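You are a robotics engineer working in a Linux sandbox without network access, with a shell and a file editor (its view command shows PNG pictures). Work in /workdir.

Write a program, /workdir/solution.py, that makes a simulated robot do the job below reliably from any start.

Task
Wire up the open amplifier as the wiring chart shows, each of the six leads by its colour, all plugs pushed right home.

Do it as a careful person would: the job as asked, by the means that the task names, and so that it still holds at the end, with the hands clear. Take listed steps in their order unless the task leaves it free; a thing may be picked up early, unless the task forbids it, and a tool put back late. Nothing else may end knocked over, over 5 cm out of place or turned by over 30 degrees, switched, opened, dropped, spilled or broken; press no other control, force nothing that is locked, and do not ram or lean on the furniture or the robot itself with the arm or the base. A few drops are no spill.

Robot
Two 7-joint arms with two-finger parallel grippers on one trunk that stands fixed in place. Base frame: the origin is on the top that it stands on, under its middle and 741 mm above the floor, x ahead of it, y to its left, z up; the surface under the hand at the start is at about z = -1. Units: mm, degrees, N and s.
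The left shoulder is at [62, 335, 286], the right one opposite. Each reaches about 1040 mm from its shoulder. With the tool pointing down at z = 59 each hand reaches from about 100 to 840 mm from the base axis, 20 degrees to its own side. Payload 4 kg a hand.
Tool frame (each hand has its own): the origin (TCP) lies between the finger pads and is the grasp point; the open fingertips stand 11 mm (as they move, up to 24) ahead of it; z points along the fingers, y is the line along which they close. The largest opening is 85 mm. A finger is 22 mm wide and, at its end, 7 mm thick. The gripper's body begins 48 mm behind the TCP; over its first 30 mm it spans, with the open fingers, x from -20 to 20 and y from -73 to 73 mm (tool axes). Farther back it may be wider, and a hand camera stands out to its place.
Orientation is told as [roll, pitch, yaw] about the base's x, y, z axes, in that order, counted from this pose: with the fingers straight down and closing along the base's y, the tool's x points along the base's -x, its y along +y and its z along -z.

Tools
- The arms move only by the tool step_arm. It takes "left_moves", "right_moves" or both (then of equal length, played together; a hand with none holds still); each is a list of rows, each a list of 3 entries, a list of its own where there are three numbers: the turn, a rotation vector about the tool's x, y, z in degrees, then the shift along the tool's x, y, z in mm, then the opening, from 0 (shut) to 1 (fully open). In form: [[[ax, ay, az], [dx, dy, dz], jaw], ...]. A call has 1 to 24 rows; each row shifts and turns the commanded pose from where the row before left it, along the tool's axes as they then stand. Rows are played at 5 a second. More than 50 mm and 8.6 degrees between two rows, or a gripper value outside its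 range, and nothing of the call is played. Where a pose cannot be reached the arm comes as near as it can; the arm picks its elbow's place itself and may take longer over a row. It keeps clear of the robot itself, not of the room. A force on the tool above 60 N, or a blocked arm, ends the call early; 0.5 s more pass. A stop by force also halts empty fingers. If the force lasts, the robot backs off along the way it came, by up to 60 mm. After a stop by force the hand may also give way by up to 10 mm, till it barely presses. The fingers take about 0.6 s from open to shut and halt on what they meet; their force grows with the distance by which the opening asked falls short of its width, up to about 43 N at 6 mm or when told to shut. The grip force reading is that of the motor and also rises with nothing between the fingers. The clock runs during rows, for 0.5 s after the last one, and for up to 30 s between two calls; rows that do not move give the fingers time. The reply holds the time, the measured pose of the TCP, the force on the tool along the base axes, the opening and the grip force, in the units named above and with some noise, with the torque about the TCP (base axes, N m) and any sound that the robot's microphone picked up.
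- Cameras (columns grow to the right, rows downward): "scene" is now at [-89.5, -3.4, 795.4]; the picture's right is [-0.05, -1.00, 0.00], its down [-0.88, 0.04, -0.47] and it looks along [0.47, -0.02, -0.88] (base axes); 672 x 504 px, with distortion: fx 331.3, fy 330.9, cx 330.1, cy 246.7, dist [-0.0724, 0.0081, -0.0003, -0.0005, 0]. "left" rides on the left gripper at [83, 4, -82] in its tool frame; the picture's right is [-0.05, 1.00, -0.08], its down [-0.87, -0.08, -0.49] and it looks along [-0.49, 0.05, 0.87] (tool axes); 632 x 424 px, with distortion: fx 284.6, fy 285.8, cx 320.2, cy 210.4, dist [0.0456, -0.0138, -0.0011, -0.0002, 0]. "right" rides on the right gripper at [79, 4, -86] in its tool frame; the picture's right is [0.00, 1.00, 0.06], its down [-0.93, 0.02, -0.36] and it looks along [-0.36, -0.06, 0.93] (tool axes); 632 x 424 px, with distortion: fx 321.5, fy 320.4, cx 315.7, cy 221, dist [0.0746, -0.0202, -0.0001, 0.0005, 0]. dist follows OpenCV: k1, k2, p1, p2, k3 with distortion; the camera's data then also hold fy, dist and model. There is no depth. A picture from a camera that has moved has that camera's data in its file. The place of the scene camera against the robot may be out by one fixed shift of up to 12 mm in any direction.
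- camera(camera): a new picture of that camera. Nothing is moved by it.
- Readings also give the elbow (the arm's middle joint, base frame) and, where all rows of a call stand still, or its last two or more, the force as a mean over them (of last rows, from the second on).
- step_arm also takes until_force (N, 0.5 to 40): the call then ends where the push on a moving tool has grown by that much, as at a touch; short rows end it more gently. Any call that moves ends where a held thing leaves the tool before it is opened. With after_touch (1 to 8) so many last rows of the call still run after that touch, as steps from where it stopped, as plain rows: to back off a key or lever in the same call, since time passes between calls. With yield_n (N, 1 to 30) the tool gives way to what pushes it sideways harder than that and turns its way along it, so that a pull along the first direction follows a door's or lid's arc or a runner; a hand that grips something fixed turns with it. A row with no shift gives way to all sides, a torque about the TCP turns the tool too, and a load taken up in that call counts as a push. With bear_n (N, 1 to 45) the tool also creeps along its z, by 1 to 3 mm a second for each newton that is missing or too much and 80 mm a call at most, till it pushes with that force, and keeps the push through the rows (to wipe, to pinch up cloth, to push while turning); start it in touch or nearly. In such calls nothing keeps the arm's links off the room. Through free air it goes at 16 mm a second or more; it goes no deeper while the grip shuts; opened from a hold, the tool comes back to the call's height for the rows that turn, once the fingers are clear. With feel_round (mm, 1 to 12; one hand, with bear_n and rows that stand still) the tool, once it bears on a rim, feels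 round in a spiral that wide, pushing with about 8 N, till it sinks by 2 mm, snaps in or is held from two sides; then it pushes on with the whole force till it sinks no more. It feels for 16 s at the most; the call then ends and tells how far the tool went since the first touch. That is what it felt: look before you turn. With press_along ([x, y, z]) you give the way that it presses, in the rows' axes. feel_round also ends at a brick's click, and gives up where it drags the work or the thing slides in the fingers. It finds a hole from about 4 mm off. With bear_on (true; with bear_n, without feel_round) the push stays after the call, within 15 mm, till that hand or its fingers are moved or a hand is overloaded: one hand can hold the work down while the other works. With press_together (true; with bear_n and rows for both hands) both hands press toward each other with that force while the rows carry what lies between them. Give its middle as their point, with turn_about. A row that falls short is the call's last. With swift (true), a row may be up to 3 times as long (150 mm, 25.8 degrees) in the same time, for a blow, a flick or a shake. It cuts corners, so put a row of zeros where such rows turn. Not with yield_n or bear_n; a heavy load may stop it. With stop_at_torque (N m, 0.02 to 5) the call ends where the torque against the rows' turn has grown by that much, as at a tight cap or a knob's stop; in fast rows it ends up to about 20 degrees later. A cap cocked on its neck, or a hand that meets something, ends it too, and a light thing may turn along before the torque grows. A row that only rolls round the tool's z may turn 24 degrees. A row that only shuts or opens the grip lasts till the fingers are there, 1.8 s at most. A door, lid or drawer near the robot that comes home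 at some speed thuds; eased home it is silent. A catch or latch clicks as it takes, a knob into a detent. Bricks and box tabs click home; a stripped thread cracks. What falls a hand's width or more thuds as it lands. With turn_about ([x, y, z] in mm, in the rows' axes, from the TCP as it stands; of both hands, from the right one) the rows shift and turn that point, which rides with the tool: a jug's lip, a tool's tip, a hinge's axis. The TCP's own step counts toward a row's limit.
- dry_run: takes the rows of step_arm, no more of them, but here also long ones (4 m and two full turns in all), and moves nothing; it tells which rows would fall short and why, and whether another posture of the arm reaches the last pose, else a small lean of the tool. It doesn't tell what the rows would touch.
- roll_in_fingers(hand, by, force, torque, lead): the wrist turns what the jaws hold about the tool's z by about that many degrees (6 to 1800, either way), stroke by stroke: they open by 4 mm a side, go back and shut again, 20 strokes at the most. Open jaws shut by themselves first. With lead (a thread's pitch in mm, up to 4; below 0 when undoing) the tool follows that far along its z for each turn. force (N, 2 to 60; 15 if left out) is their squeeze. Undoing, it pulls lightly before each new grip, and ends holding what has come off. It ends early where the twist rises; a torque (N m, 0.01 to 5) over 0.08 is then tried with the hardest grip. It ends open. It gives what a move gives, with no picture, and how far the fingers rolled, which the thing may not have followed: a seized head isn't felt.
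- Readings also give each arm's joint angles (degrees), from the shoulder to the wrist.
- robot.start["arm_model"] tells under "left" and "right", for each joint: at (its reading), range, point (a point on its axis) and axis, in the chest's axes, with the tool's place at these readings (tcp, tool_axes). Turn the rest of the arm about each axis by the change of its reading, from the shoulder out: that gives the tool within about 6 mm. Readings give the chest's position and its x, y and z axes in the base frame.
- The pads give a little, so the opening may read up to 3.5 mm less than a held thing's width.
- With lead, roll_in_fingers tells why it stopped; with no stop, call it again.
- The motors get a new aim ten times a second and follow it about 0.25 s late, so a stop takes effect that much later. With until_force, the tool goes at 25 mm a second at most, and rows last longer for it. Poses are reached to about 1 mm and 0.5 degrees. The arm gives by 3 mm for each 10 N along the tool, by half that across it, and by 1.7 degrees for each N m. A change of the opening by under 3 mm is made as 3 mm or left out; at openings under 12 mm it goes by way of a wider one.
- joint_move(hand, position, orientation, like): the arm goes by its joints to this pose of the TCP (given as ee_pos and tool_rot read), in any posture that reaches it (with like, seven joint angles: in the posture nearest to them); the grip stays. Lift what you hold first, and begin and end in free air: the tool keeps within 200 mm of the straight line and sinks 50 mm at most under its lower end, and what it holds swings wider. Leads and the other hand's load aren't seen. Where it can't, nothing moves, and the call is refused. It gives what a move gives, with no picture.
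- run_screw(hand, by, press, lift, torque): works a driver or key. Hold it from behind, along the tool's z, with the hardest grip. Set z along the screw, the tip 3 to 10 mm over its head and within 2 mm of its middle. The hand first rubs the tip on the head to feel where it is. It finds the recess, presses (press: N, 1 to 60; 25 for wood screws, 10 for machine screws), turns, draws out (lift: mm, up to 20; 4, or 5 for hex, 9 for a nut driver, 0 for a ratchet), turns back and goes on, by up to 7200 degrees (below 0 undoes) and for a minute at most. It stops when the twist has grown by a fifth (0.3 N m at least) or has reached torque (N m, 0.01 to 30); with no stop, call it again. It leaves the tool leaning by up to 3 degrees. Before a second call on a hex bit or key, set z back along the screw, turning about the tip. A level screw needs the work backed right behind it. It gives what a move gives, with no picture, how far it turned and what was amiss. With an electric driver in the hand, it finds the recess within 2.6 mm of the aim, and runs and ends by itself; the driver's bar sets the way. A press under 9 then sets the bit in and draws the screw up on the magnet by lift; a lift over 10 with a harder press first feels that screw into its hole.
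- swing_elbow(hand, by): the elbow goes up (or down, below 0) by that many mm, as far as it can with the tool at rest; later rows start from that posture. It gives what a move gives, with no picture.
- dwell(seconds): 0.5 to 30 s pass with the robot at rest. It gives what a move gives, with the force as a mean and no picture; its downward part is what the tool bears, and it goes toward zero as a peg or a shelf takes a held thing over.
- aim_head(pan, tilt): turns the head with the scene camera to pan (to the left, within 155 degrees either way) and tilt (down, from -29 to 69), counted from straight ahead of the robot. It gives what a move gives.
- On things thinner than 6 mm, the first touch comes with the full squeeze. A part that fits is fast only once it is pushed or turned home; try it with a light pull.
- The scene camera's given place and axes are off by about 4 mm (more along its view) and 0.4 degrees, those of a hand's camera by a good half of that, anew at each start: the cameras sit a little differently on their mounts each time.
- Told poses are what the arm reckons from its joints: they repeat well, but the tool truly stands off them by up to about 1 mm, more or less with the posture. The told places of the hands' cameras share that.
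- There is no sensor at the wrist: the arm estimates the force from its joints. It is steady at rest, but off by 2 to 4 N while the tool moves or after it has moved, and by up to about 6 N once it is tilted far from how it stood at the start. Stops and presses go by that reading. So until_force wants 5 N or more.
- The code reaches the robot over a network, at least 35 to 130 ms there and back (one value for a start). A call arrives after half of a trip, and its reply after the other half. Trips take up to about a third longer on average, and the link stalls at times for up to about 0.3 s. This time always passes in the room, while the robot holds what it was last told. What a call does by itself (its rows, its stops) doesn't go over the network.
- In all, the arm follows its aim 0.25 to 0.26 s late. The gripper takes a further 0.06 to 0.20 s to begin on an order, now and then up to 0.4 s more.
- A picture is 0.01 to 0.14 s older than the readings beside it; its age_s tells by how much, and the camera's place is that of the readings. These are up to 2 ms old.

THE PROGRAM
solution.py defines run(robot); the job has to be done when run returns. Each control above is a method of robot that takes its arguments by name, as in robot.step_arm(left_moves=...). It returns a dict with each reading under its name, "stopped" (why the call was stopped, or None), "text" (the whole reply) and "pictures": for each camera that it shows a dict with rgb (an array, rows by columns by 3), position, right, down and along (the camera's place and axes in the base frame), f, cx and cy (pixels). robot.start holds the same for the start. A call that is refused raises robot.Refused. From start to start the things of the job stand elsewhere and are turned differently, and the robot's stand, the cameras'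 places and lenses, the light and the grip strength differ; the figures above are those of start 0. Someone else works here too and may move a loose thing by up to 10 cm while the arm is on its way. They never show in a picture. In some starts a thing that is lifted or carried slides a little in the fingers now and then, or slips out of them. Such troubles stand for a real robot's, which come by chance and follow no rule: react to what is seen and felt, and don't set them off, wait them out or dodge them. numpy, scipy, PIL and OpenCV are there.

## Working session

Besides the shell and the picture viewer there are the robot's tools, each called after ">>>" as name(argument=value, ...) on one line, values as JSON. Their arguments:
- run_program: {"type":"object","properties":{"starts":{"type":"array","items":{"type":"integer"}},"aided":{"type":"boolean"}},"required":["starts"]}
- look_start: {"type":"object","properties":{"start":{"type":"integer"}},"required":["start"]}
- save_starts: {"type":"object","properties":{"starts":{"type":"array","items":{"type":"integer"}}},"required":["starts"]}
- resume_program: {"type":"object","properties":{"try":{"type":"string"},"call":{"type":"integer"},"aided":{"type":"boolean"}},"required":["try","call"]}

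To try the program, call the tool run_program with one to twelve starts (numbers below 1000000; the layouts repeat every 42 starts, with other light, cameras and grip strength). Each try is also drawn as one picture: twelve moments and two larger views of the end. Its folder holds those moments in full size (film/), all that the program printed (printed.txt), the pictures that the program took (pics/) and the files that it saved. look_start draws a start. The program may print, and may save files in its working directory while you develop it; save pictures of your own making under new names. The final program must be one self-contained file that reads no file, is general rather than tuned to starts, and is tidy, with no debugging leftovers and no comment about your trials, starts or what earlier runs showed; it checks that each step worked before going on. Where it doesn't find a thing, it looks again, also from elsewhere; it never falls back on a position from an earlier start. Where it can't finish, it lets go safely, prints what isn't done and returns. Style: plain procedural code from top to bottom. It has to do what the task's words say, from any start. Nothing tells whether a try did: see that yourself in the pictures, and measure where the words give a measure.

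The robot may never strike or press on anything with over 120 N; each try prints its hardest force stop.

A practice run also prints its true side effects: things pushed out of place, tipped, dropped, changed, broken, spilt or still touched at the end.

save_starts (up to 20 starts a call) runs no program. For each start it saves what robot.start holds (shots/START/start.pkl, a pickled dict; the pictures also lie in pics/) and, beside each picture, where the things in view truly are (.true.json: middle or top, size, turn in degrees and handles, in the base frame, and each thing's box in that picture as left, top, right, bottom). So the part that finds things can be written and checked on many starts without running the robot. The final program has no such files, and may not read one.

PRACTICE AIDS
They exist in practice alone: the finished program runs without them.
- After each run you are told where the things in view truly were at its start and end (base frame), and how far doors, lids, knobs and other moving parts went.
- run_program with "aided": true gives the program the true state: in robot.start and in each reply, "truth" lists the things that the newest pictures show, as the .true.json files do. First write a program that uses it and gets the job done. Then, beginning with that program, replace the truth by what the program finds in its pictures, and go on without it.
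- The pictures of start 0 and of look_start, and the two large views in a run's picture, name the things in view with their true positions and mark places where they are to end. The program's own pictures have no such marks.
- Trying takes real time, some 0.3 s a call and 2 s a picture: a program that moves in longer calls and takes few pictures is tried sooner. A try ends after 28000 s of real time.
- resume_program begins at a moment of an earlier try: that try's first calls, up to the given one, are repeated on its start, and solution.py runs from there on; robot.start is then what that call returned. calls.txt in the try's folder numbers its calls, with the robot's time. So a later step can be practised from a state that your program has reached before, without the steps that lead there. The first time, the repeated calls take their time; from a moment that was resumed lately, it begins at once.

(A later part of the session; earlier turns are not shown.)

```bash
cd /workdir && cat src/20_move.py src/30_see.py
```

```text
# ---------------------------------------------------------------- moving

def order(control, **arguments):
    """One call to the robot.  Keeps its readings and sounds, and tells whether it ran through."""
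    W.reading = control(**arguments)
    W.sounds += " " + str(W.reading.get("heard", ""))
    return not W.reading["stopped"] and "out of reach" not in W.reading["text"]


def heard(sound):
    """Whether this sound has come since it was last asked for."""
    came, W.sounds = sound in W.sounds, W.sounds.replace(sound, "")
    return came


def rows_along(hand, poses, stride, most_turn=8.3):
    rows = []
    p, R = measured_pose(hand)
    for next_p, next_R in poses:
        spin = rotvec(R.T @ next_R)
        count = max(1, int(np.ceil(max(norm(next_p - p) / stride, np.degrees(norm(spin)) / most_turn))))
        for i in range(count):
            axes = R @ Rotation.from_rotvec(spin * i / count).as_matrix()
            rows.append([np.degrees(spin / count).tolist(), ((next_p - p) @ axes / count).tolist(),
                         W.gap[hand] / FULL_GAP])
        p, R = next_p, next_R
    return rows


def in_reach(hand, poses):
    try:
        return "fall short" not in W.robot.dry_run(**{hand + "_moves": rows_along(hand, poses, 1000, 180)})["text"]
    except W.robot.Refused:
        return False


def follow(hand, poses, stride=40.0, **stops):
    rows = rows_along(hand, poses, stride)
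    return all(order(W.robot.step_arm, **{hand + "_moves": rows[i:i + 24]}, **stops) for i in range(0, len(rows), 24))


def shift(hand, by, stride=20.0, **stops):
    p, R = measured_pose(hand)
    return follow(hand, [(p + by, R)], stride, **stops)


def come_down(hand, p, R, rises):
    """Comes down over a pose in short steps, each of which takes out the error that the last one left."""
    return all(follow(hand, [(p + rise * UP, R)], 15.0) for rise in rises)


def set_gap(hand, gap):
    W.gap[hand] = gap
    order(W.robot.step_arm, **{hand + "_moves": [[[0, 0, 0], [0, 0, 0], gap / FULL_GAP]]})
    return W.reading[hand + "_finger_gap"]


def path_is_clear(hand, path, headroom, over_loops):
    """Whether a run of postures keeps its distance from everything, or at least the distance that its ends have."""
    points, _, R = forward(W.arm[hand], path)
    tips, body, loops = hand_clearance(hand, points[:, -1], R, max(W.gap[hand], 13))
    lowest = points[:, -1, 2] - W.bench - FINGERTIP
    checks = ((arm_clearance(hand, path, joints(other(hand))), 6), (np.min([tips, body, lowest], 0), headroom),
              (loops, over_loops))
    return all(free.min() > min(wanted, free[0] - 3, free[-1] - 3) for free, wanted in checks)


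def joint_path(hand, q):
    """A clear run of postures from the present one to q: straight if it can be, else by way of a third one."""
    arm, start = W.arm[hand], joints(hand)
    for attempt in range(250):
        via = np.clip((start + q) / 2 + W.random.normal(size=7) * min(attempt, 45), arm.low, arm.high)
        path = np.vstack([np.linspace(a, b, 2 + int(np.abs(b - a).max() / 5)) for a, b in ((start, via), (via, q))])
        if path_is_clear(hand, path, 30, 5):
            return [start, via, q] if attempt else [start, q]
    return None


def swing_to(hand, start, q, goal=None):
    """Moves by the joints, in legs that are so short that the tool stays near a straight line."""
    points, _, R = forward(W.arm[hand], np.linspace(start, q, 12))
    track = points[:, -1]
    if segment_distance(track, track[0], track[-1]).max() > 130 or track[:, 2].min() < track[[0, -1], 2].min() - 30:
        return swing_to(hand, start, (start + q) / 2) and swing_to(hand, (start + q) / 2, q, goal)
    p, R = goal or (track[-1], R[-1])
    angles = Rotation.from_matrix(R @ TOOL_DOWN).as_euler("xyz", degrees=True)
    try:
        return order(W.robot.joint_move, hand=hand, position=p.tolist(), orientation=angles.tolist(), like=q.tolist())
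    except W.robot.Refused:
        poses = list(zip(track, forward(W.arm[hand], np.linspace(start, q, 12))[2]))[1:-1] + [(p, R)]
        return in_reach(hand, poses) and follow(hand, poses)


def travel(hand, q, goal=None):
    """Brings an empty hand to a posture, or to a pose in about that posture."""
    path = joint_path(hand, q)
    return path is not None and all(swing_to(hand, a, b, goal if b is q else None) for a, b in zip(path, path[1:]))


def rest(hand):
    return np.abs(joints(hand) - rest_posture(hand)).max() < 12 or travel(hand, rest_posture(hand))


def carry_path(hand, held, stations, goal_q, bulge):
    """Postures and poses that take a held point through stations, each a place and a share of the turn to goal_q.

    The place is kept to, the turn only as far as the joints allow.
    """
    arm, start = W.arm[hand], joints(hand)
    q, path, poses = start, [], []
    for (a, done), (b, due) in zip(stations, stations[1:]):
        count = int(np.ceil(max(norm(b - a) / 30, (due - done) * np.abs(goal_q - start).max() / 6, 1)))
        for t in np.linspace(0, 1, count + 1)[1:]:
            place, share = a + t * (b - a), done + t * (due - done)
            wanted = forward(arm, start + share * (goal_q - start) + np.sin(np.pi * share) * bulge)[2]
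            for _ in range(3):
                points, axes, R = forward(arm, q)
                tip = points[-1] + R @ held
                slopes = np.hstack([np.cross(axes, tip - points[:-1]), 60 * axes]).T
                miss = np.r_[place - tip, 60 * rotvec(wanted @ R.T)]
                for _ in range(2):
                    next_q = q + np.degrees(slopes.T @ np.linalg.solve(slopes @ slopes.T + 40 * np.eye(6), miss))
                    slopes = slopes * ((next_q > arm.low - 2) & (next_q < arm.high + 2))
                q = np.clip(next_q, arm.low - 2, arm.high + 2)
            path.append(q)
            poses.append((place - R @ held, R))
    return np.array(path), poses


def plan_carry(hand, held, stations, goal_q, goal_R):
    """Poses that bring a held point through stations and the tool to goal_R, or None where the arm can't do it."""
    for attempt in range(8):
        path, poses = carry_path(hand, held, stations, goal_q, W.random.normal(size=7) * min(8 * attempt, 22))
        if norm(rotvec(poses[-1][1].T @ goal_R)) < 0.1 and path_is_clear(hand, path, 4, -np.inf):
            poses[-1] = (stations[-1][0] - goal_R @ held, goal_R)
            if in_reach(hand, poses[::-(1 + len(poses) // 23)][::-1]):
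                return poses
    return None


def withdraw(hand):
    """Takes an open hand back from the work, and up."""
    p, R = measured_pose(hand)
    back = stand_off(p, R)
    for rise in (90, 40, 0):
        poses = [(p - 25 * R[:, 2] + 4 * UP, R), (back, R), (back + rise * UP, R)]
        if not rise or in_reach(hand, poses):
            return follow(hand, poses, 16.0)


# ---------------------------------------------------------------- pictures

# The middle of what a hand's camera sees past the fingers, in the tool's axes.
SIGHT = unit([-0.21, 0.0, 1.0])


def as_view(camera, told):
    view = SimpleNamespace(camera=camera, rgb=np.asarray(told["rgb"], np.float32), place=np.array(told["position"]),
                           axes=np.array([told["right"], told["down"], told["along"]]),
                           focal=np.array([told["f"], told.get("fy", told["f"])]),
                           centre=np.array([told["cx"], told["cy"]]), dist=told.get("dist", np.zeros(5)))
    view.free = np.ones(view.rgb.shape[:2], np.uint8)
    if camera in HANDS:
        p, R = measured_pose(camera)
        half = W.reading[camera + "_finger_gap"] / 2
        tip = FINGERTIP - 12 * (2 * half / FULL_GAP) ** 2
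        pad = box_points((-12, 12), (half - 0.5, half + 10), (tip - 38, tip + 1), 99)
        knuckle = box_points((-18, 18), (half + 2, half + 26), (tip - 56, tip - 40), 99)
        link = np.vstack([knuckle, box_points((-19, 19), (14, 58 + half / 2), (-62, -56), 99)])
        for part in (pad, np.vstack([pad[pad[:, 2] < 0], knuckle]), link):
            for way in (1, -1):
                outline = project(view, p + (part * [1, way, 1]) @ R.T)
                cv2.fillConvexPoly(view.free, cv2.convexHull(np.rint(outline).astype(np.int32)), 0)
    return view


def take(camera):
    return as_view(camera, W.robot.camera(camera=camera)["pictures"][camera])


def project(view, points):
    """Pixels of base-frame points, with what is known of the error in the camera's mounting taken out."""
    fix = W.camera_fix[view.camera]
    seen = ((points - view.place) @ view.axes.T - fix[:3]) @ Rotation.from_rotvec(fix[3:]).as_matrix()
    x, y = np.moveaxis(np.clip(seen[..., :2] / np.maximum(seen[..., 2:], 1e-3), -1.6, 1.6), -1, 0)
    k1, k2, p1, p2, k3 = view.dist
    r2 = x * x + y * y
    radial = 1 + r2 * (k1 + r2 * (k2 + r2 * k3))
    return view.centre + view.focal * np.stack([x * radial + 2 * p1 * x * y + p2 * (r2 + 2 * x * x),
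                                                y * radial + p1 * (r2 + 2 * y * y) + 2 * p2 * x * y], -1)


def sample(view, points):
    """The colours at a sheet of points, and which of the points are in the picture and not behind the fingers."""
    pixels = project(view, points).astype(np.float32)
    return (cv2.remap(view.rgb, pixels, None, cv2.INTER_LINEAR, borderMode=cv2.BORDER_REPLICATE),
            cv2.remap(view.free, pixels, None, cv2.INTER_NEAREST) > 0)


def in_sight(eye, points):
    """Whether nothing that is known to stand on the bench lies between low points and an eye."""
    ray = eye - points
    clear = np.ones(ray.shape[:-1], bool)
    for rise in (0, 12, 24, 32, 52, 100, 170, 260):
        on_ray = points + ray * np.minimum(rise / ray[..., 2:], 1)
        clear &= W.heights[0][cells(on_ray)] < on_ray[..., 2] - W.bench + (-4 if rise else 1)
    return clear


def go_and_look(hand, target, distance, sight=-UP, yaw=None):
    """A picture of a point, taken as nearly as may be along the given line of sight and with the given yaw."""
    g = grid(np.radians(np.arange(0, 360, 20)), (-0.5, -0.25, 0, 0.25, 0.5), (-0.5, -0.25, 0, 0.25, 0.5), (1, 1.25))
    g = g.reshape(-1, 4)
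    level = turn(UP, g[:, 0]) @ TOOL_DOWN
    along = unit(unit(sight) + at_height(g[:, 1:3], 0.0))
    spin = np.cross(level @ SIGHT, along)
    R = Rotation.from_rotvec(unit(spin) * np.arcsin(norm(spin))[:, None]).as_matrix() @ level
    eye = target - distance * g[:, 3:] * along
    p = eye - R @ W.camera_mount[hand]
    q, cost = postures(hand, p, R)
    tips, body, loops = hand_clearance(hand, p, R, FULL_GAP)
    cost += np.where((np.minimum(tips, body) > 35) & (loops > 10) & in_sight(eye, target), 0, np.inf)
    cost += 4 * norm(g[:, 1:3]) + 4 * g[:, 3] + np.abs(q - joints(hand)).max(-1) / 90
    if yaw is not None:
        cost -= 3 * np.cos(g[:, 0] - yaw)
    for i in np.argsort(cost)[:8]:
        if np.isfinite(cost[i]) and rest(other(hand)) and travel(hand, q[i], (p[i], R[i])):
            if W.gap[hand] < FULL_GAP:
                set_gap(hand, FULL_GAP)
            return take(hand)
    return None


# ---------------------------------------------------------------- the amplifier and its chart

def features(rgb):
    """Two colour differences and the local contrast: what stays the same under any light."""
    log = np.log(rgb.astype(np.float32) + 12)
    light = 0.6 * log.mean(-1)
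    return np.dstack([log[..., 0] - log[..., 1], log[..., 2] - log[..., 1], light - cv2.blur(light, (15, 15))])


def drawing(xy, as_chart):
    """How the amplifier, or its drawing on the chart, looks at nominal places."""
    rgb = np.full(xy.shape[:-1] + (3,), 240 if as_chart else 120, np.float32)
    if as_chart:
        rgb[in_box(xy, CASE_PARTS[0][0])] = 205
    for box, colour in BOARDS:
        rgb[in_box(xy, box)] = 0.45 * np.array(colour) + 125 if as_chart else colour
    if not as_chart:
        rgb[np.abs(xy[..., None, :] - SOCKETS).max(-1).min(-1) < 9] = (190, 190, 175)
    return features(cv2.GaussianBlur(rgb, (0, 0), 1.5))


def spot_amp(view):
    """Finds the amplifier roughly by the pattern of its boards."""
    xy = grid(np.arange(-40, 760, 3), np.arange(-600, 900, 3))
    seen = features(sample(view, at_height(xy, W.bench + 32))[0])
    patch = grid(np.arange(-180, 181, 3), np.arange(-180, 181, 3))
    finds = []
    for yaw in np.radians(np.arange(-45, 46, 3)):
        local = patch @ turn(UP, yaw)[:2, :2]
        mask = in_box(local, CASE_PARTS[0][0], -7).astype(np.float32)
        match = np.nan_to_num(cv2.matchTemplate(seen, drawing(local, False), cv2.TM_CCOEFF_NORMED, mask=mask),
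                              posinf=0, neginf=0)
        finds.append((match.max(), yaw, xy[np.unravel_index(match.argmax(), match.shape)] + 180))
    score, yaw, middle = max(finds, key=lambda find: find[0])
    if score > 0.55:
        W.amp_yaw, W.amp_middle = yaw, middle
    return score > 0.55


def find_holes(view, search, sockets=None):
    """The empty sockets that the picture shows near where they are expected: numbers, pixels and colours."""
    step = 0.4
    span = step * np.arange(-round((search + 7.2) / step), round((search + 7.2) / step) + 1)
    radius = norm(grid(np.arange(-18, 19), np.arange(-18, 19))) * step
    holes = []
    for socket in set(range(len(SOCKETS))) - set(W.seated) if sockets is None else sockets:
        rgb, free = sample(view, from_amp(SOCKETS[socket] + grid(span, span), SOCKET_HEIGHT))
        pattern = np.clip(radius - (2.3 if socket in JACK_SOCKETS else 3.25), -0.6, 0.6).astype(np.float32)
        match = cv2.matchTemplate(rgb.min(-1), pattern, cv2.TM_CCOEFF_NORMED)
        i, j = np.unravel_index(match.argmax(), match.shape)
        if match[i, j] < 0.8 or min(i, j) == 0 or max(i, j) == len(match) - 1 or not free[i:i + 37, j:j + 37].all():
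            continue
        fine = [(a - c) / (2 * (a + c - 2 * b)) for a, b, c in (match[i - 1:i + 2, j], match[i, j - 1:j + 2])]
        place = SOCKETS[socket] + span[[i + 18, j + 18]] + step * np.array(fine)
        holes.append((socket, project(view, from_amp(place, SOCKET_HEIGHT)),
                      np.median(rgb[i:i + 37, j:j + 37][radius > 5], 0)))
    return holes


def hole_misses(view, holes, offset):
    return project(view, socket_top([hole[0] for hole in holes]) + offset) - [hole[1] for hole in holes]


def fit_amp(sightings, calibrate):
    """Fits the amplifier's place to the holes seen in pictures.

    With calibrate, also its size, the bench's height and the errors in the mounting of the hands' cameras.
    """
    before = np.r_[W.amp_middle, 150 * W.amp_yaw, W.bench]
    spread = np.array([2.0, 2.0, 3.5, 0.004, 0.004, 0.004])

    def misses(x):
        W.amp_middle, W.amp_yaw = x[:2], x[2] / 150
        if calibrate:
            W.bench, W.scale = x[3], 1 + 0.06 * x[4]
            W.camera_fix.update(zip(HANDS, x[5:17].reshape(2, 6) * spread))
        return np.vstack([hole_misses(*seen, 0.5 * offset) for seen, offset in zip(sightings, x[17:].reshape(-1, 3))])

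    fit = least_squares(lambda x: np.r_[misses(x).ravel() / 0.15, (x[:4] - before) / 20, x[4:]],
                        np.r_[before, np.zeros(13 + 3 * len(sightings))], loss="soft_l1", f_scale=2.0)
    return np.median(norm(misses(fit.x)))


def chart_points(xy, chart):
    slope = np.sin(chart.lean) * heading(chart.yaw) + np.cos(chart.lean) * UP
    return at_height(chart.foot, W.bench) + chart.scale * ((xy[..., :1] - CHART_SHEET[0]) * slope
                                                           + xy[..., 1:] * heading(chart.yaw + np.pi / 2))


def spot_chart(view):
    """Finds how the chart stands behind the amplifier."""
    xy = grid(np.arange(-99, 106, 3), np.arange(-168, 169, 3))

    def plain(image):
        return unit((image - image.mean((0, 1))).ravel())

    def chart_of(x):
        return SimpleNamespace(foot=x[:2], yaw=x[2] / 200, scale=x[3] / 150, lean=x[4] / 200)

    def misses(x, blur):
        rgb = sample(view, chart_points(xy, chart_of(x)))[0]
        return np.r_[plain(features(cv2.GaussianBlur(rgb, (0, 0), blur))) - wanted, (x[3:] - (183, 105)) / 400]

    wanted = plain(drawing(xy, True))
    guesses = grid(W.amp_middle[0] + np.arange(90, 290, 20), W.amp_middle[1] + np.arange(-120, 121, 24),
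                   [0], [183], [105]).reshape(-1, 5)
    fits = []
    for x in sorted(guesses, key=lambda x: norm(misses(x, 4)))[:3]:
        for blur in (3, 1.5):
            x = least_squares(lambda y: misses(y - 1000, blur), x + 1000, diff_step=1e-3, max_nfev=25).x - 1000
        fits.append((1 - norm(misses(x, 1.5)) ** 2 / 2, chart_of(x)))
    return max(fits, key=lambda fit: fit[0])


def read_chart(view, chart):
    """The two sockets of each colour, by the dots on the chart; None if any of them is in doubt."""
    rgb, free = sample(view, chart_points(SOCKETS[:, None] + grid((-2, 0, 2), (-2, 0, 2)).reshape(-1, 2), chart))
    unlike = norm(tint(view, np.median(rgb, 1))[:, None] - np.repeat(list(TINTS.values()), 2, 0))
    sockets, slots = linear_sum_assignment(unlike)
    if not free.all() or (unlike[sockets, slots] > unlike.min(1) + 0.03).any():
        return None
    return {colour: tuple(sockets[slots // 2 == k].tolist()) for k, colour in enumerate(TINTS)}


# ---------------------------------------------------------------- the leads

TINTS = {"white": (-0.01, -0.01), "yellow": (0.195, 0.24), "red": (0.44, 0.02), "green": (-0.2, 0.2),
         "blue": (-0.24, -0.23), "purple": (0.005, -0.195)}
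BENCH_TINT = np.array([-0.045, 0.012])
# What a cell of the ground map holds; the leads' colours count up from 1.
UNSEEN, FOREIGN, BARE = -2, -1, 0


def ground_code(colour):
    return 1 + list(TINTS).index(colour)


def tint(view, rgb):
    """Colours without their brightness, against the cream of the sockets."""
    balanced = rgb / W.white[view.camera] + 1
    return balanced @ np.array([[1, 0], [-0.5, 0.866], [-0.5, -0.866]]) / balanced.sum(-1, keepdims=True)


def likeness(view, rgb, free, colour, step):
    """For each point of a sheet, from 0 to 1, whether it has a lead's colour."""
    if colour == "white":
        light = (rgb / W.white[view.camera]).min(-1)
        filled = np.where(free, light, np.median(light[free]) if free.any() else 0)
        around = cv2.medianBlur(np.clip(filled, 1, 255).astype(np.uint8), 2 * int(30 / step) + 1)
        strength = (light / around - 1) / 0.7
        astray = norm(tint(view, rgb) - TINTS[colour]) / 0.055
    else:
        seen, wanted = tint(view, rgb) - BENCH_TINT, TINTS[colour] - BENCH_TINT
        strength = seen @ wanted / (wanted @ wanted)
        astray = norm(seen - strength[..., None] * wanted) / (0.035 + 0.12 * norm(seen))
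    return (np.clip((strength - 0.25) / 0.4, 0, 1) * np.clip((1.4 - astray) / 0.4, 0, 1) * free).astype(np.float32)


def paler_than_bench(view, rgb, free, points):
    """From 0 to 1, whether points lack the green of the bench behind them, as a white plug does even in the shade."""
    ray = points - view.place
    free = free & (W.heights[1][cells(view.place + ray * (W.bench - view.place[2]) / ray[..., 2:])] == 0)
    tints, light = tint(view, cv2.GaussianBlur(rgb, (0, 0), 1)), rgb.mean(-1)
    green = free & (norm(tints - BENCH_TINT) < np.minimum(norm(tints - TINTS["white"]), 0.04))
    if green.sum() < 500:
        return np.zeros(free.shape)
    bench = np.median(tints[green], 0)
    wanted = TINTS["white"] - bench
    pale = np.clip(((tints - bench) @ wanted / (wanted @ wanted) - 0.4) / 0.4, 0, 1)
    return pale * (free & (norm(tints - TINTS["white"]) < 0.05) & (light > 0.5 * np.median(light[green])))


def plug_points(face, axis, places):
    """Points given as (along the axis from the face, to the left) on plugs that lie flat."""
    return face[..., None, :] + W.scale * (places[:, :1] * axis[..., None, :]
                                           + places[:, 1:] * np.cross(UP, axis)[..., None, :])


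def find_plugs(colour, share, corner):
    """The plugs in a top view with one point to the millimetre: a body with a sleeve and a cord at one end."""
    thick = cv2.filter2D(share, -1, disc(4) / disc(4).sum())
    near_cord = cv2.dilate(share, disc(3))
    parts = ((share, (-22, -17, -12, -7, -3), (-4.5, 0, 4.5), 1.0), (share, (-27, -29, -31), (-1.5, 1.5), 0.5),
             (near_cord, (-36, -40, -44), (0,), 0.3), (share, (-22, -17, -12, -7, -3), (-9, 9), -0.7),
             (share, (3, 5), (-5.5, 5.5), -0.4), (share, (-29, -32), (-6.5, 6.5), -0.3), (share, (5, 16), (0,), -0.2))
    middles = 2 * np.argwhere(thick[::2, ::2] > 0.75)
    if not 0 < len(middles) < 4000:
        return []
    axis = heading(np.radians(np.arange(0, 360, 7.5)))
    face = at_height(middles, 0.0)[:, None] + PLUG_BODY / 2 * W.scale * axis
    means = []
    for image, along, across, _ in parts:
        points = plug_points(face, axis, grid(along, across).reshape(-1, 2))
        means.append(ndimage.map_coordinates(image, [points[..., 0], points[..., 1]], order=1).mean(-1))
    score = sum(mean * part[3] for mean, part in zip(means, parts)) * (means[0] > 0.7) * (means[1] > 0.4)
    plugs = []
    while score.max() > 1.15:
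        i, j = np.unravel_index(score.argmax(), score.shape)
        plugs.append(SimpleNamespace(colour=colour, face=corner + face[i, j], axis=axis[j], score=score[i, j]))
        score[segment_distance(middles, face[i, j, :2], (face[i, j] - 30 * axis[j])[:2]) < 9] = 0
    return plugs


def opened(mask, radius):
    """What is left of a mask where a disc of so many cells' radius fits into it."""
    return cv2.morphologyEx(mask.astype(np.uint8), cv2.MORPH_OPEN, disc(radius)) > 0


def survey(view):
    """Enters what a picture shows of the bench in the maps and in the list of loose plugs."""
    low, high = cells(view.place - 340), cells(view.place + 340)
    window = np.s_[low[0]:high[0], low[1]:high[1]]
    level = W.bench + PLUG_RADIUS * W.scale
    coarse = at_height(MAP_XY[window], level)
    seen = sample(view, coarse)[1] & (unit(view.place - coarse)[..., 2] > 0.64) & (off_case(coarse) < 330)
    seen &= in_sight(view.place, coarse) | W.clutter[window]
    if not seen.any():
        return
    fine = coarse[0, 0] + at_height(grid(*(np.arange(2 * size) for size in seen.shape)), 0.0)
    rgb, free = sample(view, fine)
    free &= np.kron(ndimage.binary_dilation(seen, iterations=2), np.ones((2, 2), bool))
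    tints = tint(view, cv2.blur(rgb, (5, 5))[::2, ::2])
    bench = np.median(np.vstack([tints[seen & (norm(tints - BENCH_TINT) < 0.035)], BENCH_TINT]), 0)
    off_bench = cv2.medianBlur(norm(tints - bench).astype(np.float32), 5)
    wide = opened(ndimage.binary_fill_holes(opened(off_bench > 0.03, 2) & (W.heights[0][window] == 0) | W.clutter[window]
                                            & (off_bench > 0.03)), 8)
    wide = cv2.dilate(wide.astype(np.uint8), disc(3)) > 0
    ground = np.where(off_bench < 0.03, BARE, FOREIGN)
    plugs = []
    for colour in TINTS:
        share = likeness(view, rgb, free, colour, 1.0)
        pieces, _ = ndimage.label(share > 0.3, np.ones((3, 3)))
        ground[((np.bincount(pieces.ravel()) > 40)[pieces] & (pieces > 0))[::2, ::2] & ~wide] = ground_code(colour)
        for plug in find_plugs(colour, share, coarse[0, 0]):
            distance = norm(coarse - plug.face + 12 * plug.axis)
            if plug.score > 1.68 or (not wide[distance < 8].any() and (off_bench[distance < 35] < 0.03).mean() > 0.3):
                plugs.append(plug)
    W.ground[window][seen] = ground[seen]
    gaudy = ndimage.binary_fill_holes(opened(wide & (off_bench > 0.13), 2))
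    for plug in plugs:
        gaudy &= norm(coarse - middle_of(plug)) > 32
    W.clutter[window][seen] = (gaudy & (off_case(coarse) > 60))[seen]
    whole = np.zeros_like(W.clutter)
    whole[window] = ndimage.binary_erosion(seen, iterations=3)
    kept = [old for old in W.plugs if not whole[cells([old.face, old.face - 35 * old.axis])].all()
            and all(norm(old.face - new.face) > 9 for new in plugs)]
    for plug in plugs:
        plug.view = view
    W.plugs = kept + plugs


def middle_of(plug):
    return plug.face - PLUG_BODY / 2 * W.scale * plug.axis


def sight_plug(view, plug, search):
    """Fits a plug's outline to a picture.  Gives the eye, the ray to the plug's middle and the normal of the plane
    in which its axis is seen, or None if the picture shows no such plug there."""
    ray = unit(middle_of(plug) - view.place)
    left = unit(np.cross(plug.axis, ray))
    slant = abs(ray @ plug.axis) / norm(np.cross(ray, plug.axis))
    places = grid(np.arange(-40, 36, 0.5), np.arange(-32, 32, 0.5))
    points = middle_of(plug) + W.scale * places @ [plug.axis, left]
    rgb, free = sample(view, points)
    used = free & in_box(places, (-20, 16, -9, 9), search)
    if slant > 1.5 or used.sum() < 1500:
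        return None
    share = likeness(view, rgb, free, plug.colour, 0.5)
    if plug.colour == "white":
        share = np.maximum(share, paler_than_bench(view, rgb, free, points))
    share, places = share[used], places[used]

    def outline(x, every=1):
        along, across = ((places[::every] - x[:2]) @ turn(UP, x[2] / 20)[:2, :2]).T
        bulge = slant * np.sqrt(np.maximum(PLUG_RADIUS ** 2 - across ** 2, 0))
        body = np.maximum(np.abs(across) - PLUG_RADIUS, np.abs(along) - PLUG_BODY / 2 - bulge)
        tail = np.abs(across) - np.interp(-along - PLUG_BODY / 2, (0, PLUG_SLEEVE, 9, 12, 14), (4, 2.8, 1.5, 1.5, -2))
        return 1 / (1 + np.exp(np.minimum(body, np.maximum(tail, along)) / 0.45))

    guesses = grid(range(-6, 7, 3), np.linspace(-search, search, 7), np.linspace(-search, search, 5)).reshape(-1, 3)
    guess = min(guesses, key=lambda x: norm(outline(x, 3) - share[::3]) ** 2 + 0.3 * x @ x)
    x = least_squares(lambda x: outline(x) - share, guess + 0.1, loss="soft_l1", f_scale=0.3).x
    if outline(x).sum() < 1330 or outline(x) @ share < 0.6 * outline(x).sum():
        return None
    ray = unit(middle_of(plug) + W.scale * x[:2] @ [plug.axis, left] - view.place)
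    return view.place, ray, unit(np.cross(heading(x[2] / 20)[:2] @ [plug.axis, left], ray))


def refine_plug(views, plug, search=5):
    """A plug as some pictures show it, or None.  Its tilt and height are kept where the pictures don't tell them."""
    sights = [sight for sight in (sight_plug(view, plug, search) for view in views) if sight]
    if not sights:
        return None
    eyes, rays, normals = map(np.array, zip(*sights))
    before = np.r_[middle_of(plug), np.arctan2(plug.axis[1], plug.axis[0]), np.arcsin(plug.axis[2])]

    def axis_of(x):
        return np.cos(x[4]) * heading(x[3]) + np.sin(x[4]) * UP

    x = least_squares(lambda x: np.r_[np.cross(rays, x[:3] - eyes).ravel(), 50 * normals @ axis_of(x),
                                      (x - before) * (0, 0, 0.08, 0, 3)], before).x
    return SimpleNamespace(colour=plug.colour, face=x[:3] + PLUG_BODY / 2 * W.scale * axis_of(x), axis=axis_of(x),
                           score=plug.score, view=plug.view, parallax=norm(normals[:, None] - normals).max())


def resting_height(tilt):
    """How high the middle of a plug is while its front edge is on the bench."""
    return W.bench + W.scale * (PLUG_BODY / 2 * np.abs(np.sin(tilt)) + PLUG_RADIUS * np.cos(tilt))


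def measure_plug(hand, plug, views):
    """Looks at a plug from its sides, since its cord may hold it aslant.  Adds new pictures to the given ones."""
    left = unit(np.cross(UP, plug.axis))
    left *= np.sign(left @ (views[0].place - plug.face)) or 1
    found = None
    for sight in (None, 0.8 * left - UP, -0.8 * left - UP):
        if sight is not None:
            views += filter(None, [go_and_look(hand, middle_of(plug), 210, sight)])
        found = refine_plug(views, plug, 11)
        found = found and refine_plug(views, found)
        if found and found.parallax > 0.45:
            break
    if not found or found.parallax < 0.25:
        return found and refine_plug(views[:1], plug)
    middle, tilt = middle_of(found), np.arcsin(found.axis[2])
    if -0.05 < tilt < 0.1:
        found.axis, tilt = unit(found.axis * [1, 1, 0]), 0.0
    if middle[2] < resting_height(tilt) + 8 or not tilt:
        middle[2] = resting_height(tilt)
    found.face = middle + PLUG_BODY / 2 * W.scale * found.axis
    return found
```

```bash
cd /workdir && cat src/40_plan.py
```

```text
# ---------------------------------------------------------------- choosing grips and places

LEANS = np.array([35.0, 40.0, 45.0, 50.0, 55.0])
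SIDES = np.radians(np.arange(0, 360, 10))
WAYS = np.radians(np.arange(0, 360, 12))
LANDING_DISTANCES = np.array([195.0, 230.0, 265.0])
# How far behind its face a plug is held: to be plugged in, to be moved, and by its cord.
GRIP_BACK, BODY_BACK, CORD_BACK = 19.3, 12.5, 39.0


def opening(back=GRIP_BACK, play=4.5):
    return 2 * ((CORD_RADIUS if back == CORD_BACK else PLUG_RADIUS) * W.scale + play)


def on_bench(xy):
    return at_height(xy, resting_height(0.0))


def open_sockets(colour):
    return [socket for socket in W.wiring[colour] if socket not in W.seated]


def anchor_of(colour):
    """The socket that a half-done lead hangs on, or None."""
    return next((socket for socket in W.wiring[colour] if socket in W.seated), None)


def loose_plugs(colour):
    anchor = anchor_of(colour)
    plugs = [plug for plug in W.plugs if plug.colour == colour
             and (anchor is None or norm(plug.face - socket_top(anchor)) < CORD_LENGTH + 60)]
    return sorted(plugs, key=lambda plug: -plug.score)[:len(open_sockets(colour))]


def crowding(hand, plug, p, R, gap):
    """The cost of the other plugs and cords that lie where the fingers come down."""
    tips = np.vstack([hand_points(hand, gap)[0], box_points((-11, 11), (-gap / 2, gap / 2), (14, FINGERTIP), 3)])
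    tips = p[:, None] + tips @ np.swapaxes(R, 1, 2)
    low = tips[..., 2] < W.bench + 13
    ground = W.ground[cells(tips)]
    cost = 20 * (low & (ground > 0) & (ground != ground_code(plug.colour))).sum(1) / np.maximum(low.sum(1), 1)
    for near in (near for colour in TINTS for near in loose_plugs(colour) if near is not plug):
        ends = (near.face - np.array([[3], [PLUG_BODY - 1]]) * W.scale * near.axis)[:, :2]
        room = np.where(low, segment_distance(tips[..., :2], *ends), np.inf).min(1)
        cost += np.where(room > 4.5, np.maximum(8.5 - room, 0), np.inf)
    return cost


def rate_picks(hand, plug, back, leans, flips):
    """For ways to take hold of a plug: their postures, costs and the openings to come down with."""
    point = plug.face - back * W.scale * plug.axis
    p, R = pick_pose(point, plug.axis, leans, flips)
    q, cost = rate_poses(hand, p, R, opening(back))
    wide, narrow = crowding(hand, plug, p, R, opening(back)), crowding(hand, plug, p, R, opening(back, 2.5)) + 1
    tried = sum(3.0 * (np.abs(leans - lean) < 8) + 2 for who, where, lean in W.tried_grips
                if who == hand and norm(where - point) < 6)
    return q, cost + np.minimum(wide, narrow) + tried, np.where(wide <= narrow, opening(back), opening(back, 2.5))


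def seated_pose(socket, side, lean):
    return grip_pose(socket_top(socket) + GRIP_BACK * W.scale * UP, -UP, heading(side), lean)


def rate_insertions(hand, socket):
    """Postures and costs, by lean and side, of holding a plug in a socket."""
    leans, sides = grid(LEANS, SIDES).reshape(-1, 2).T
    q, cost = rate_poses(hand, *seated_pose(socket, sides, leans), opening())
    cost += sum(2.0 * (heading(sides) @ side > 0.9) for who, where, side in W.tried_sides if (who, where) == (hand, socket))
    return q.reshape(len(LEANS), -1, 7), cost.reshape(len(LEANS), -1)


def likely_lies(xy, yaws, tethered):
    """Middles and axes of plugs on the bench.  A cord that climbs over the case's wall holds its plug aslant."""
    tilt = tethered * np.clip((105 - off_case(xy)) / 150, 0, 0.45)
    return at_height(xy, resting_height(tilt)), np.cos(tilt)[:, None] * heading(yaws) - np.sin(tilt)[:, None] * UP


def rate_lies(middles, axes, onward):
    """The cost of taking a plug from each of some places on the bench, given what follows for each hand and lean."""
    points = middles - (GRIP_BACK - BODY_BACK) * W.scale * axes
    least = np.full(len(points), np.inf)
    for hand in HANDS:
        for k in np.argsort(onward[hand]):
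            todo = np.flatnonzero(least > onward[hand][k] + 0.3)
            if len(todo):
                cost = rate_poses(hand, *pick_pose(points[todo], axes[todo], LEANS[k]), opening())[1]
                least[todo] = np.minimum(least[todo], cost + onward[hand][k])
    return least


def ground_cost(colour, points):
    """How badly patches of points (the last axis but one) are taken up by other things."""
    ground = W.ground[cells(points)]
    blocked = ((W.heights[1][cells(points)] > 0) | (ground == FOREIGN)) & (off_case(points) > 14)
    return (15 * blocked + 30 * ((ground > 0) & (ground != ground_code(colour))) + (ground == UNSEEN)).mean(-1)


def rate_landings(colour, first, second):
    """For each way out from the first socket: the cost of laying the lead's other plug on the bench there, and how
    far out it is set down, to be drawn in by its cord."""
    top = socket_top(first)
    ways, spans, twists = grid(WAYS, (145, 165, 185), (-0.3, 0.3)).reshape(-1, 3).T
    W.seated[first] = colour
    update_heights()
    middles, axes = likely_lies(top + W.scale * spans[:, None] * heading(ways), ways + twists, True)
    lies = rate_lies(middles, axes, {hand: rate_insertions(hand, second)[1].min(1) for hand in HANDS})
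    lies += np.maximum(75 - off_case(middles), 0) / 15
    del W.seated[first]
    update_heights()

    def strip(start, end, half_width):
        return plug_points(top, heading(WAYS), grid(np.arange(start, end, 3),
                                                    np.arange(-half_width, half_width + 1, 3)).reshape(-1, 2))

    touch_down = np.array([ground_cost(colour, strip(170, far + 35, 45)) * (far - 135) / 140 + (265 - far) / 50
                           for far in LANDING_DISTANCES])
    cost = (np.minimum(lies, 14).reshape(len(WAYS), -1).mean(1) + ground_cost(colour, strip(100, 220, 36))
            + touch_down.min(0) + 8 * (W.loops[cells(strip(10, 130, 9))] > 0).mean(1))
    return cost, LANDING_DISTANCES[touch_down.argmin(0)]


def deliveries(colour):
    """For each hand and lean, the ways to put a plug of this lead into a socket."""
    sockets, anchor = open_sockets(colour), anchor_of(colour)
    found = {hand: [[] for _ in LEANS] for hand in HANDS}
    for socket in sockets:
        if anchor is None:
            cost, far = rate_landings(colour, socket, sum(sockets) - socket)
            cost += sum(4.0 * (heading(WAYS) @ unit(way) > 0.85) for where, way in W.tried_landings if where == socket)
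            cost = cost + 2.5 * np.maximum(np.cos(SIDES[:, None] - WAYS) + 0.3, 0)
            extra, landings = cost.min(1), (W.scale * far[:, None] * heading(WAYS))[cost.argmin(1)]
        else:
            extra = 3 * np.maximum(heading(SIDES) @ unit(socket_top(anchor) - socket_top(socket)), 0)
            landings = [None] * len(SIDES)
        for hand in HANDS:
            q, cost = rate_insertions(hand, socket)
            for k, j in np.argwhere(np.isfinite(cost)):
                found[hand][k].append(SimpleNamespace(cost=cost[k, j] + extra[j], socket=socket, side=heading(SIDES[j]),
                                                      landing=landings[j], q=q[k, j],
                                                      R=seated_pose(socket, SIDES[j], LEANS[k])[1]))
    return found


def ranked(options, q):
    """The cost of the best delivery from a posture, and those that come close to it, the cheapest first.
    A plug whose lead is already plugged in should be turned little."""
    costs = [option.cost + np.abs(option.q - q).max() / (80 if option.landing is None else 160) for option in options]
    return min(costs), [options[i] for i in np.argsort(costs) if costs[i] < min(costs) + 4]


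def cheapest(plans):
    return min(plans, key=lambda plan: plan.cost, default=None)


def best_pick(colour, options):
    """The cheapest grip with which a plug of this lead goes straight into a socket, or None."""
    picks = []
    for plug in loose_plugs(colour):
        for hand in HANDS:
            q, cost, gap = rate_picks(hand, plug, GRIP_BACK, LEANS, 1.0)
            for k in np.flatnonzero(np.isfinite(cost)):
                if options[hand][k]:
                    least, onward = ranked(options[hand][k], q[k])
                    picks.append(SimpleNamespace(cost=cost[k] + least + 12 * max(1.65 - plug.score, 0), hand=hand, plug=plug,
                                                 back=GRIP_BACK, lean=LEANS[k], flip=1.0, q=q[k], gap=gap[k], onward=onward))
    return cheapest(picks)


def best_pull(colour):
    """The cheapest grip with which the one seated plug of a lead is pulled out and delivered anew, or None."""
    socket, pulls = anchor_of(colour), []
    del W.seated[socket]
    update_heights()
    options = deliveries(colour)
    for hand in HANDS:
        q, cost = rate_insertions(hand, socket)
        for k, j in enumerate(cost.argmin(1)):
            if np.isfinite(cost[k, j]):
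                least, onward = ranked(options[hand][k], q[k, j])
                pulls.append(SimpleNamespace(cost=cost[k, j] + least, hand=hand, socket=socket, side=SIDES[j], lean=LEANS[k],
                                             q=q[k, j], onward=onward))
    W.seated[socket] = colour
    update_heights()
    return cheapest(pulls)


def rate_new_lies(plug, options):
    """Places and axes near a plug to which it may be moved, with the cost of going on from there."""
    anchor = anchor_of(plug.colour)
    yaws = np.radians(np.arange(0, 360, 20))
    xy = grid(np.arange(-200, 201, 25), np.arange(-200, 201, 25)).reshape(-1, 2)
    xy = plug.face[:2] + xy[norm(xy) <= 200]
    lane = np.linspace(middle_of(plug)[:2], xy, 40, axis=1)
    xy = xy[(W.heights[0][cells(lane[:, 6:])] < 30).all(1) & (W.ground[cells(xy)] >= BARE) & (off_case(xy) > 35)]
    middles, axes = likely_lies(np.repeat(xy, len(yaws), 0), np.tile(yaws, len(xy)), anchor is not None)
    cost = norm(middles - plug.face) / 120
    cost += ground_cost(plug.colour, plug_points(middles, axes, grid(range(-44, 32, 4), range(-24, 25, 4)).reshape(-1, 2)))
    for near in (near for near in loose_plugs(plug.colour) if near is not plug):
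        cost += np.maximum(70 - norm(middles - middle_of(near)), 0) / 8
    if anchor is not None:
        span = (middles - 20 * axes - socket_top(anchor)) * [1, 1, 0]
        bend = 1 - (unit(span) * unit(axes * [1, 1, 0])).sum(1)
        cost += np.where(27 + np.hypot(norm(span), 80) + 25 * bend < CORD_LENGTH * W.scale, bend, np.inf)
    onward = {hand: np.array([min((option.cost for option in by_lean), default=np.inf) for by_lean in options[hand]])
              for hand in HANDS}
    ok = cost < 8
    lies = np.full(len(middles), np.inf)
    lies[ok] = rate_lies(middles[ok], axes[ok], onward)
    capped = np.minimum(lies, lies.min(initial=99) + 8).reshape(-1, len(yaws))
    return middles, axes, cost + 0.5 * lies + 0.25 * (np.roll(capped, 1, 1) + np.roll(capped, -1, 1)).ravel()


def best_move(colour, options):
    """The cheapest way to lay a plug of this lead where it can be taken for its socket, or None."""
    moves = []
    leans, flips = grid((-45, -25, 0, 25, 45), (1, -1)).reshape(-1, 2).T
    for plug in loose_plugs(colour):
        middles, axes, onward = rate_new_lies(plug, options)
        best = [i for i in np.argsort(onward)[:150] if np.isfinite(onward[i])]
        for hand, back in ((hand, back) for hand in HANDS for back in (BODY_BACK, CORD_BACK) if best):
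            q, cost, gap = rate_picks(hand, plug, back, leans, flips)
            for k in np.flatnonzero(np.isfinite(cost)):
                p, R = pick_pose(middles[best] - (back - BODY_BACK) * W.scale * axes[best], axes[best], leans[k], flips[k])
                end_q, total = rate_poses(hand, p, R, opening())
                total += cost[k] + onward[best] + np.abs(end_q - q[k]).max(1) / 90 + 3 * (back == CORD_BACK)
                targets = [(p[i], R[i], end_q[i]) for i in np.argsort(total)[:5] if np.isfinite(total[i])]
                if targets:
                    moves.append(SimpleNamespace(cost=total.min(), hand=hand, plug=plug, back=back, lean=leans[k],
                                                 flip=flips[k], q=q[k], gap=gap[k], onward=targets))
    return cheapest(moves)
```

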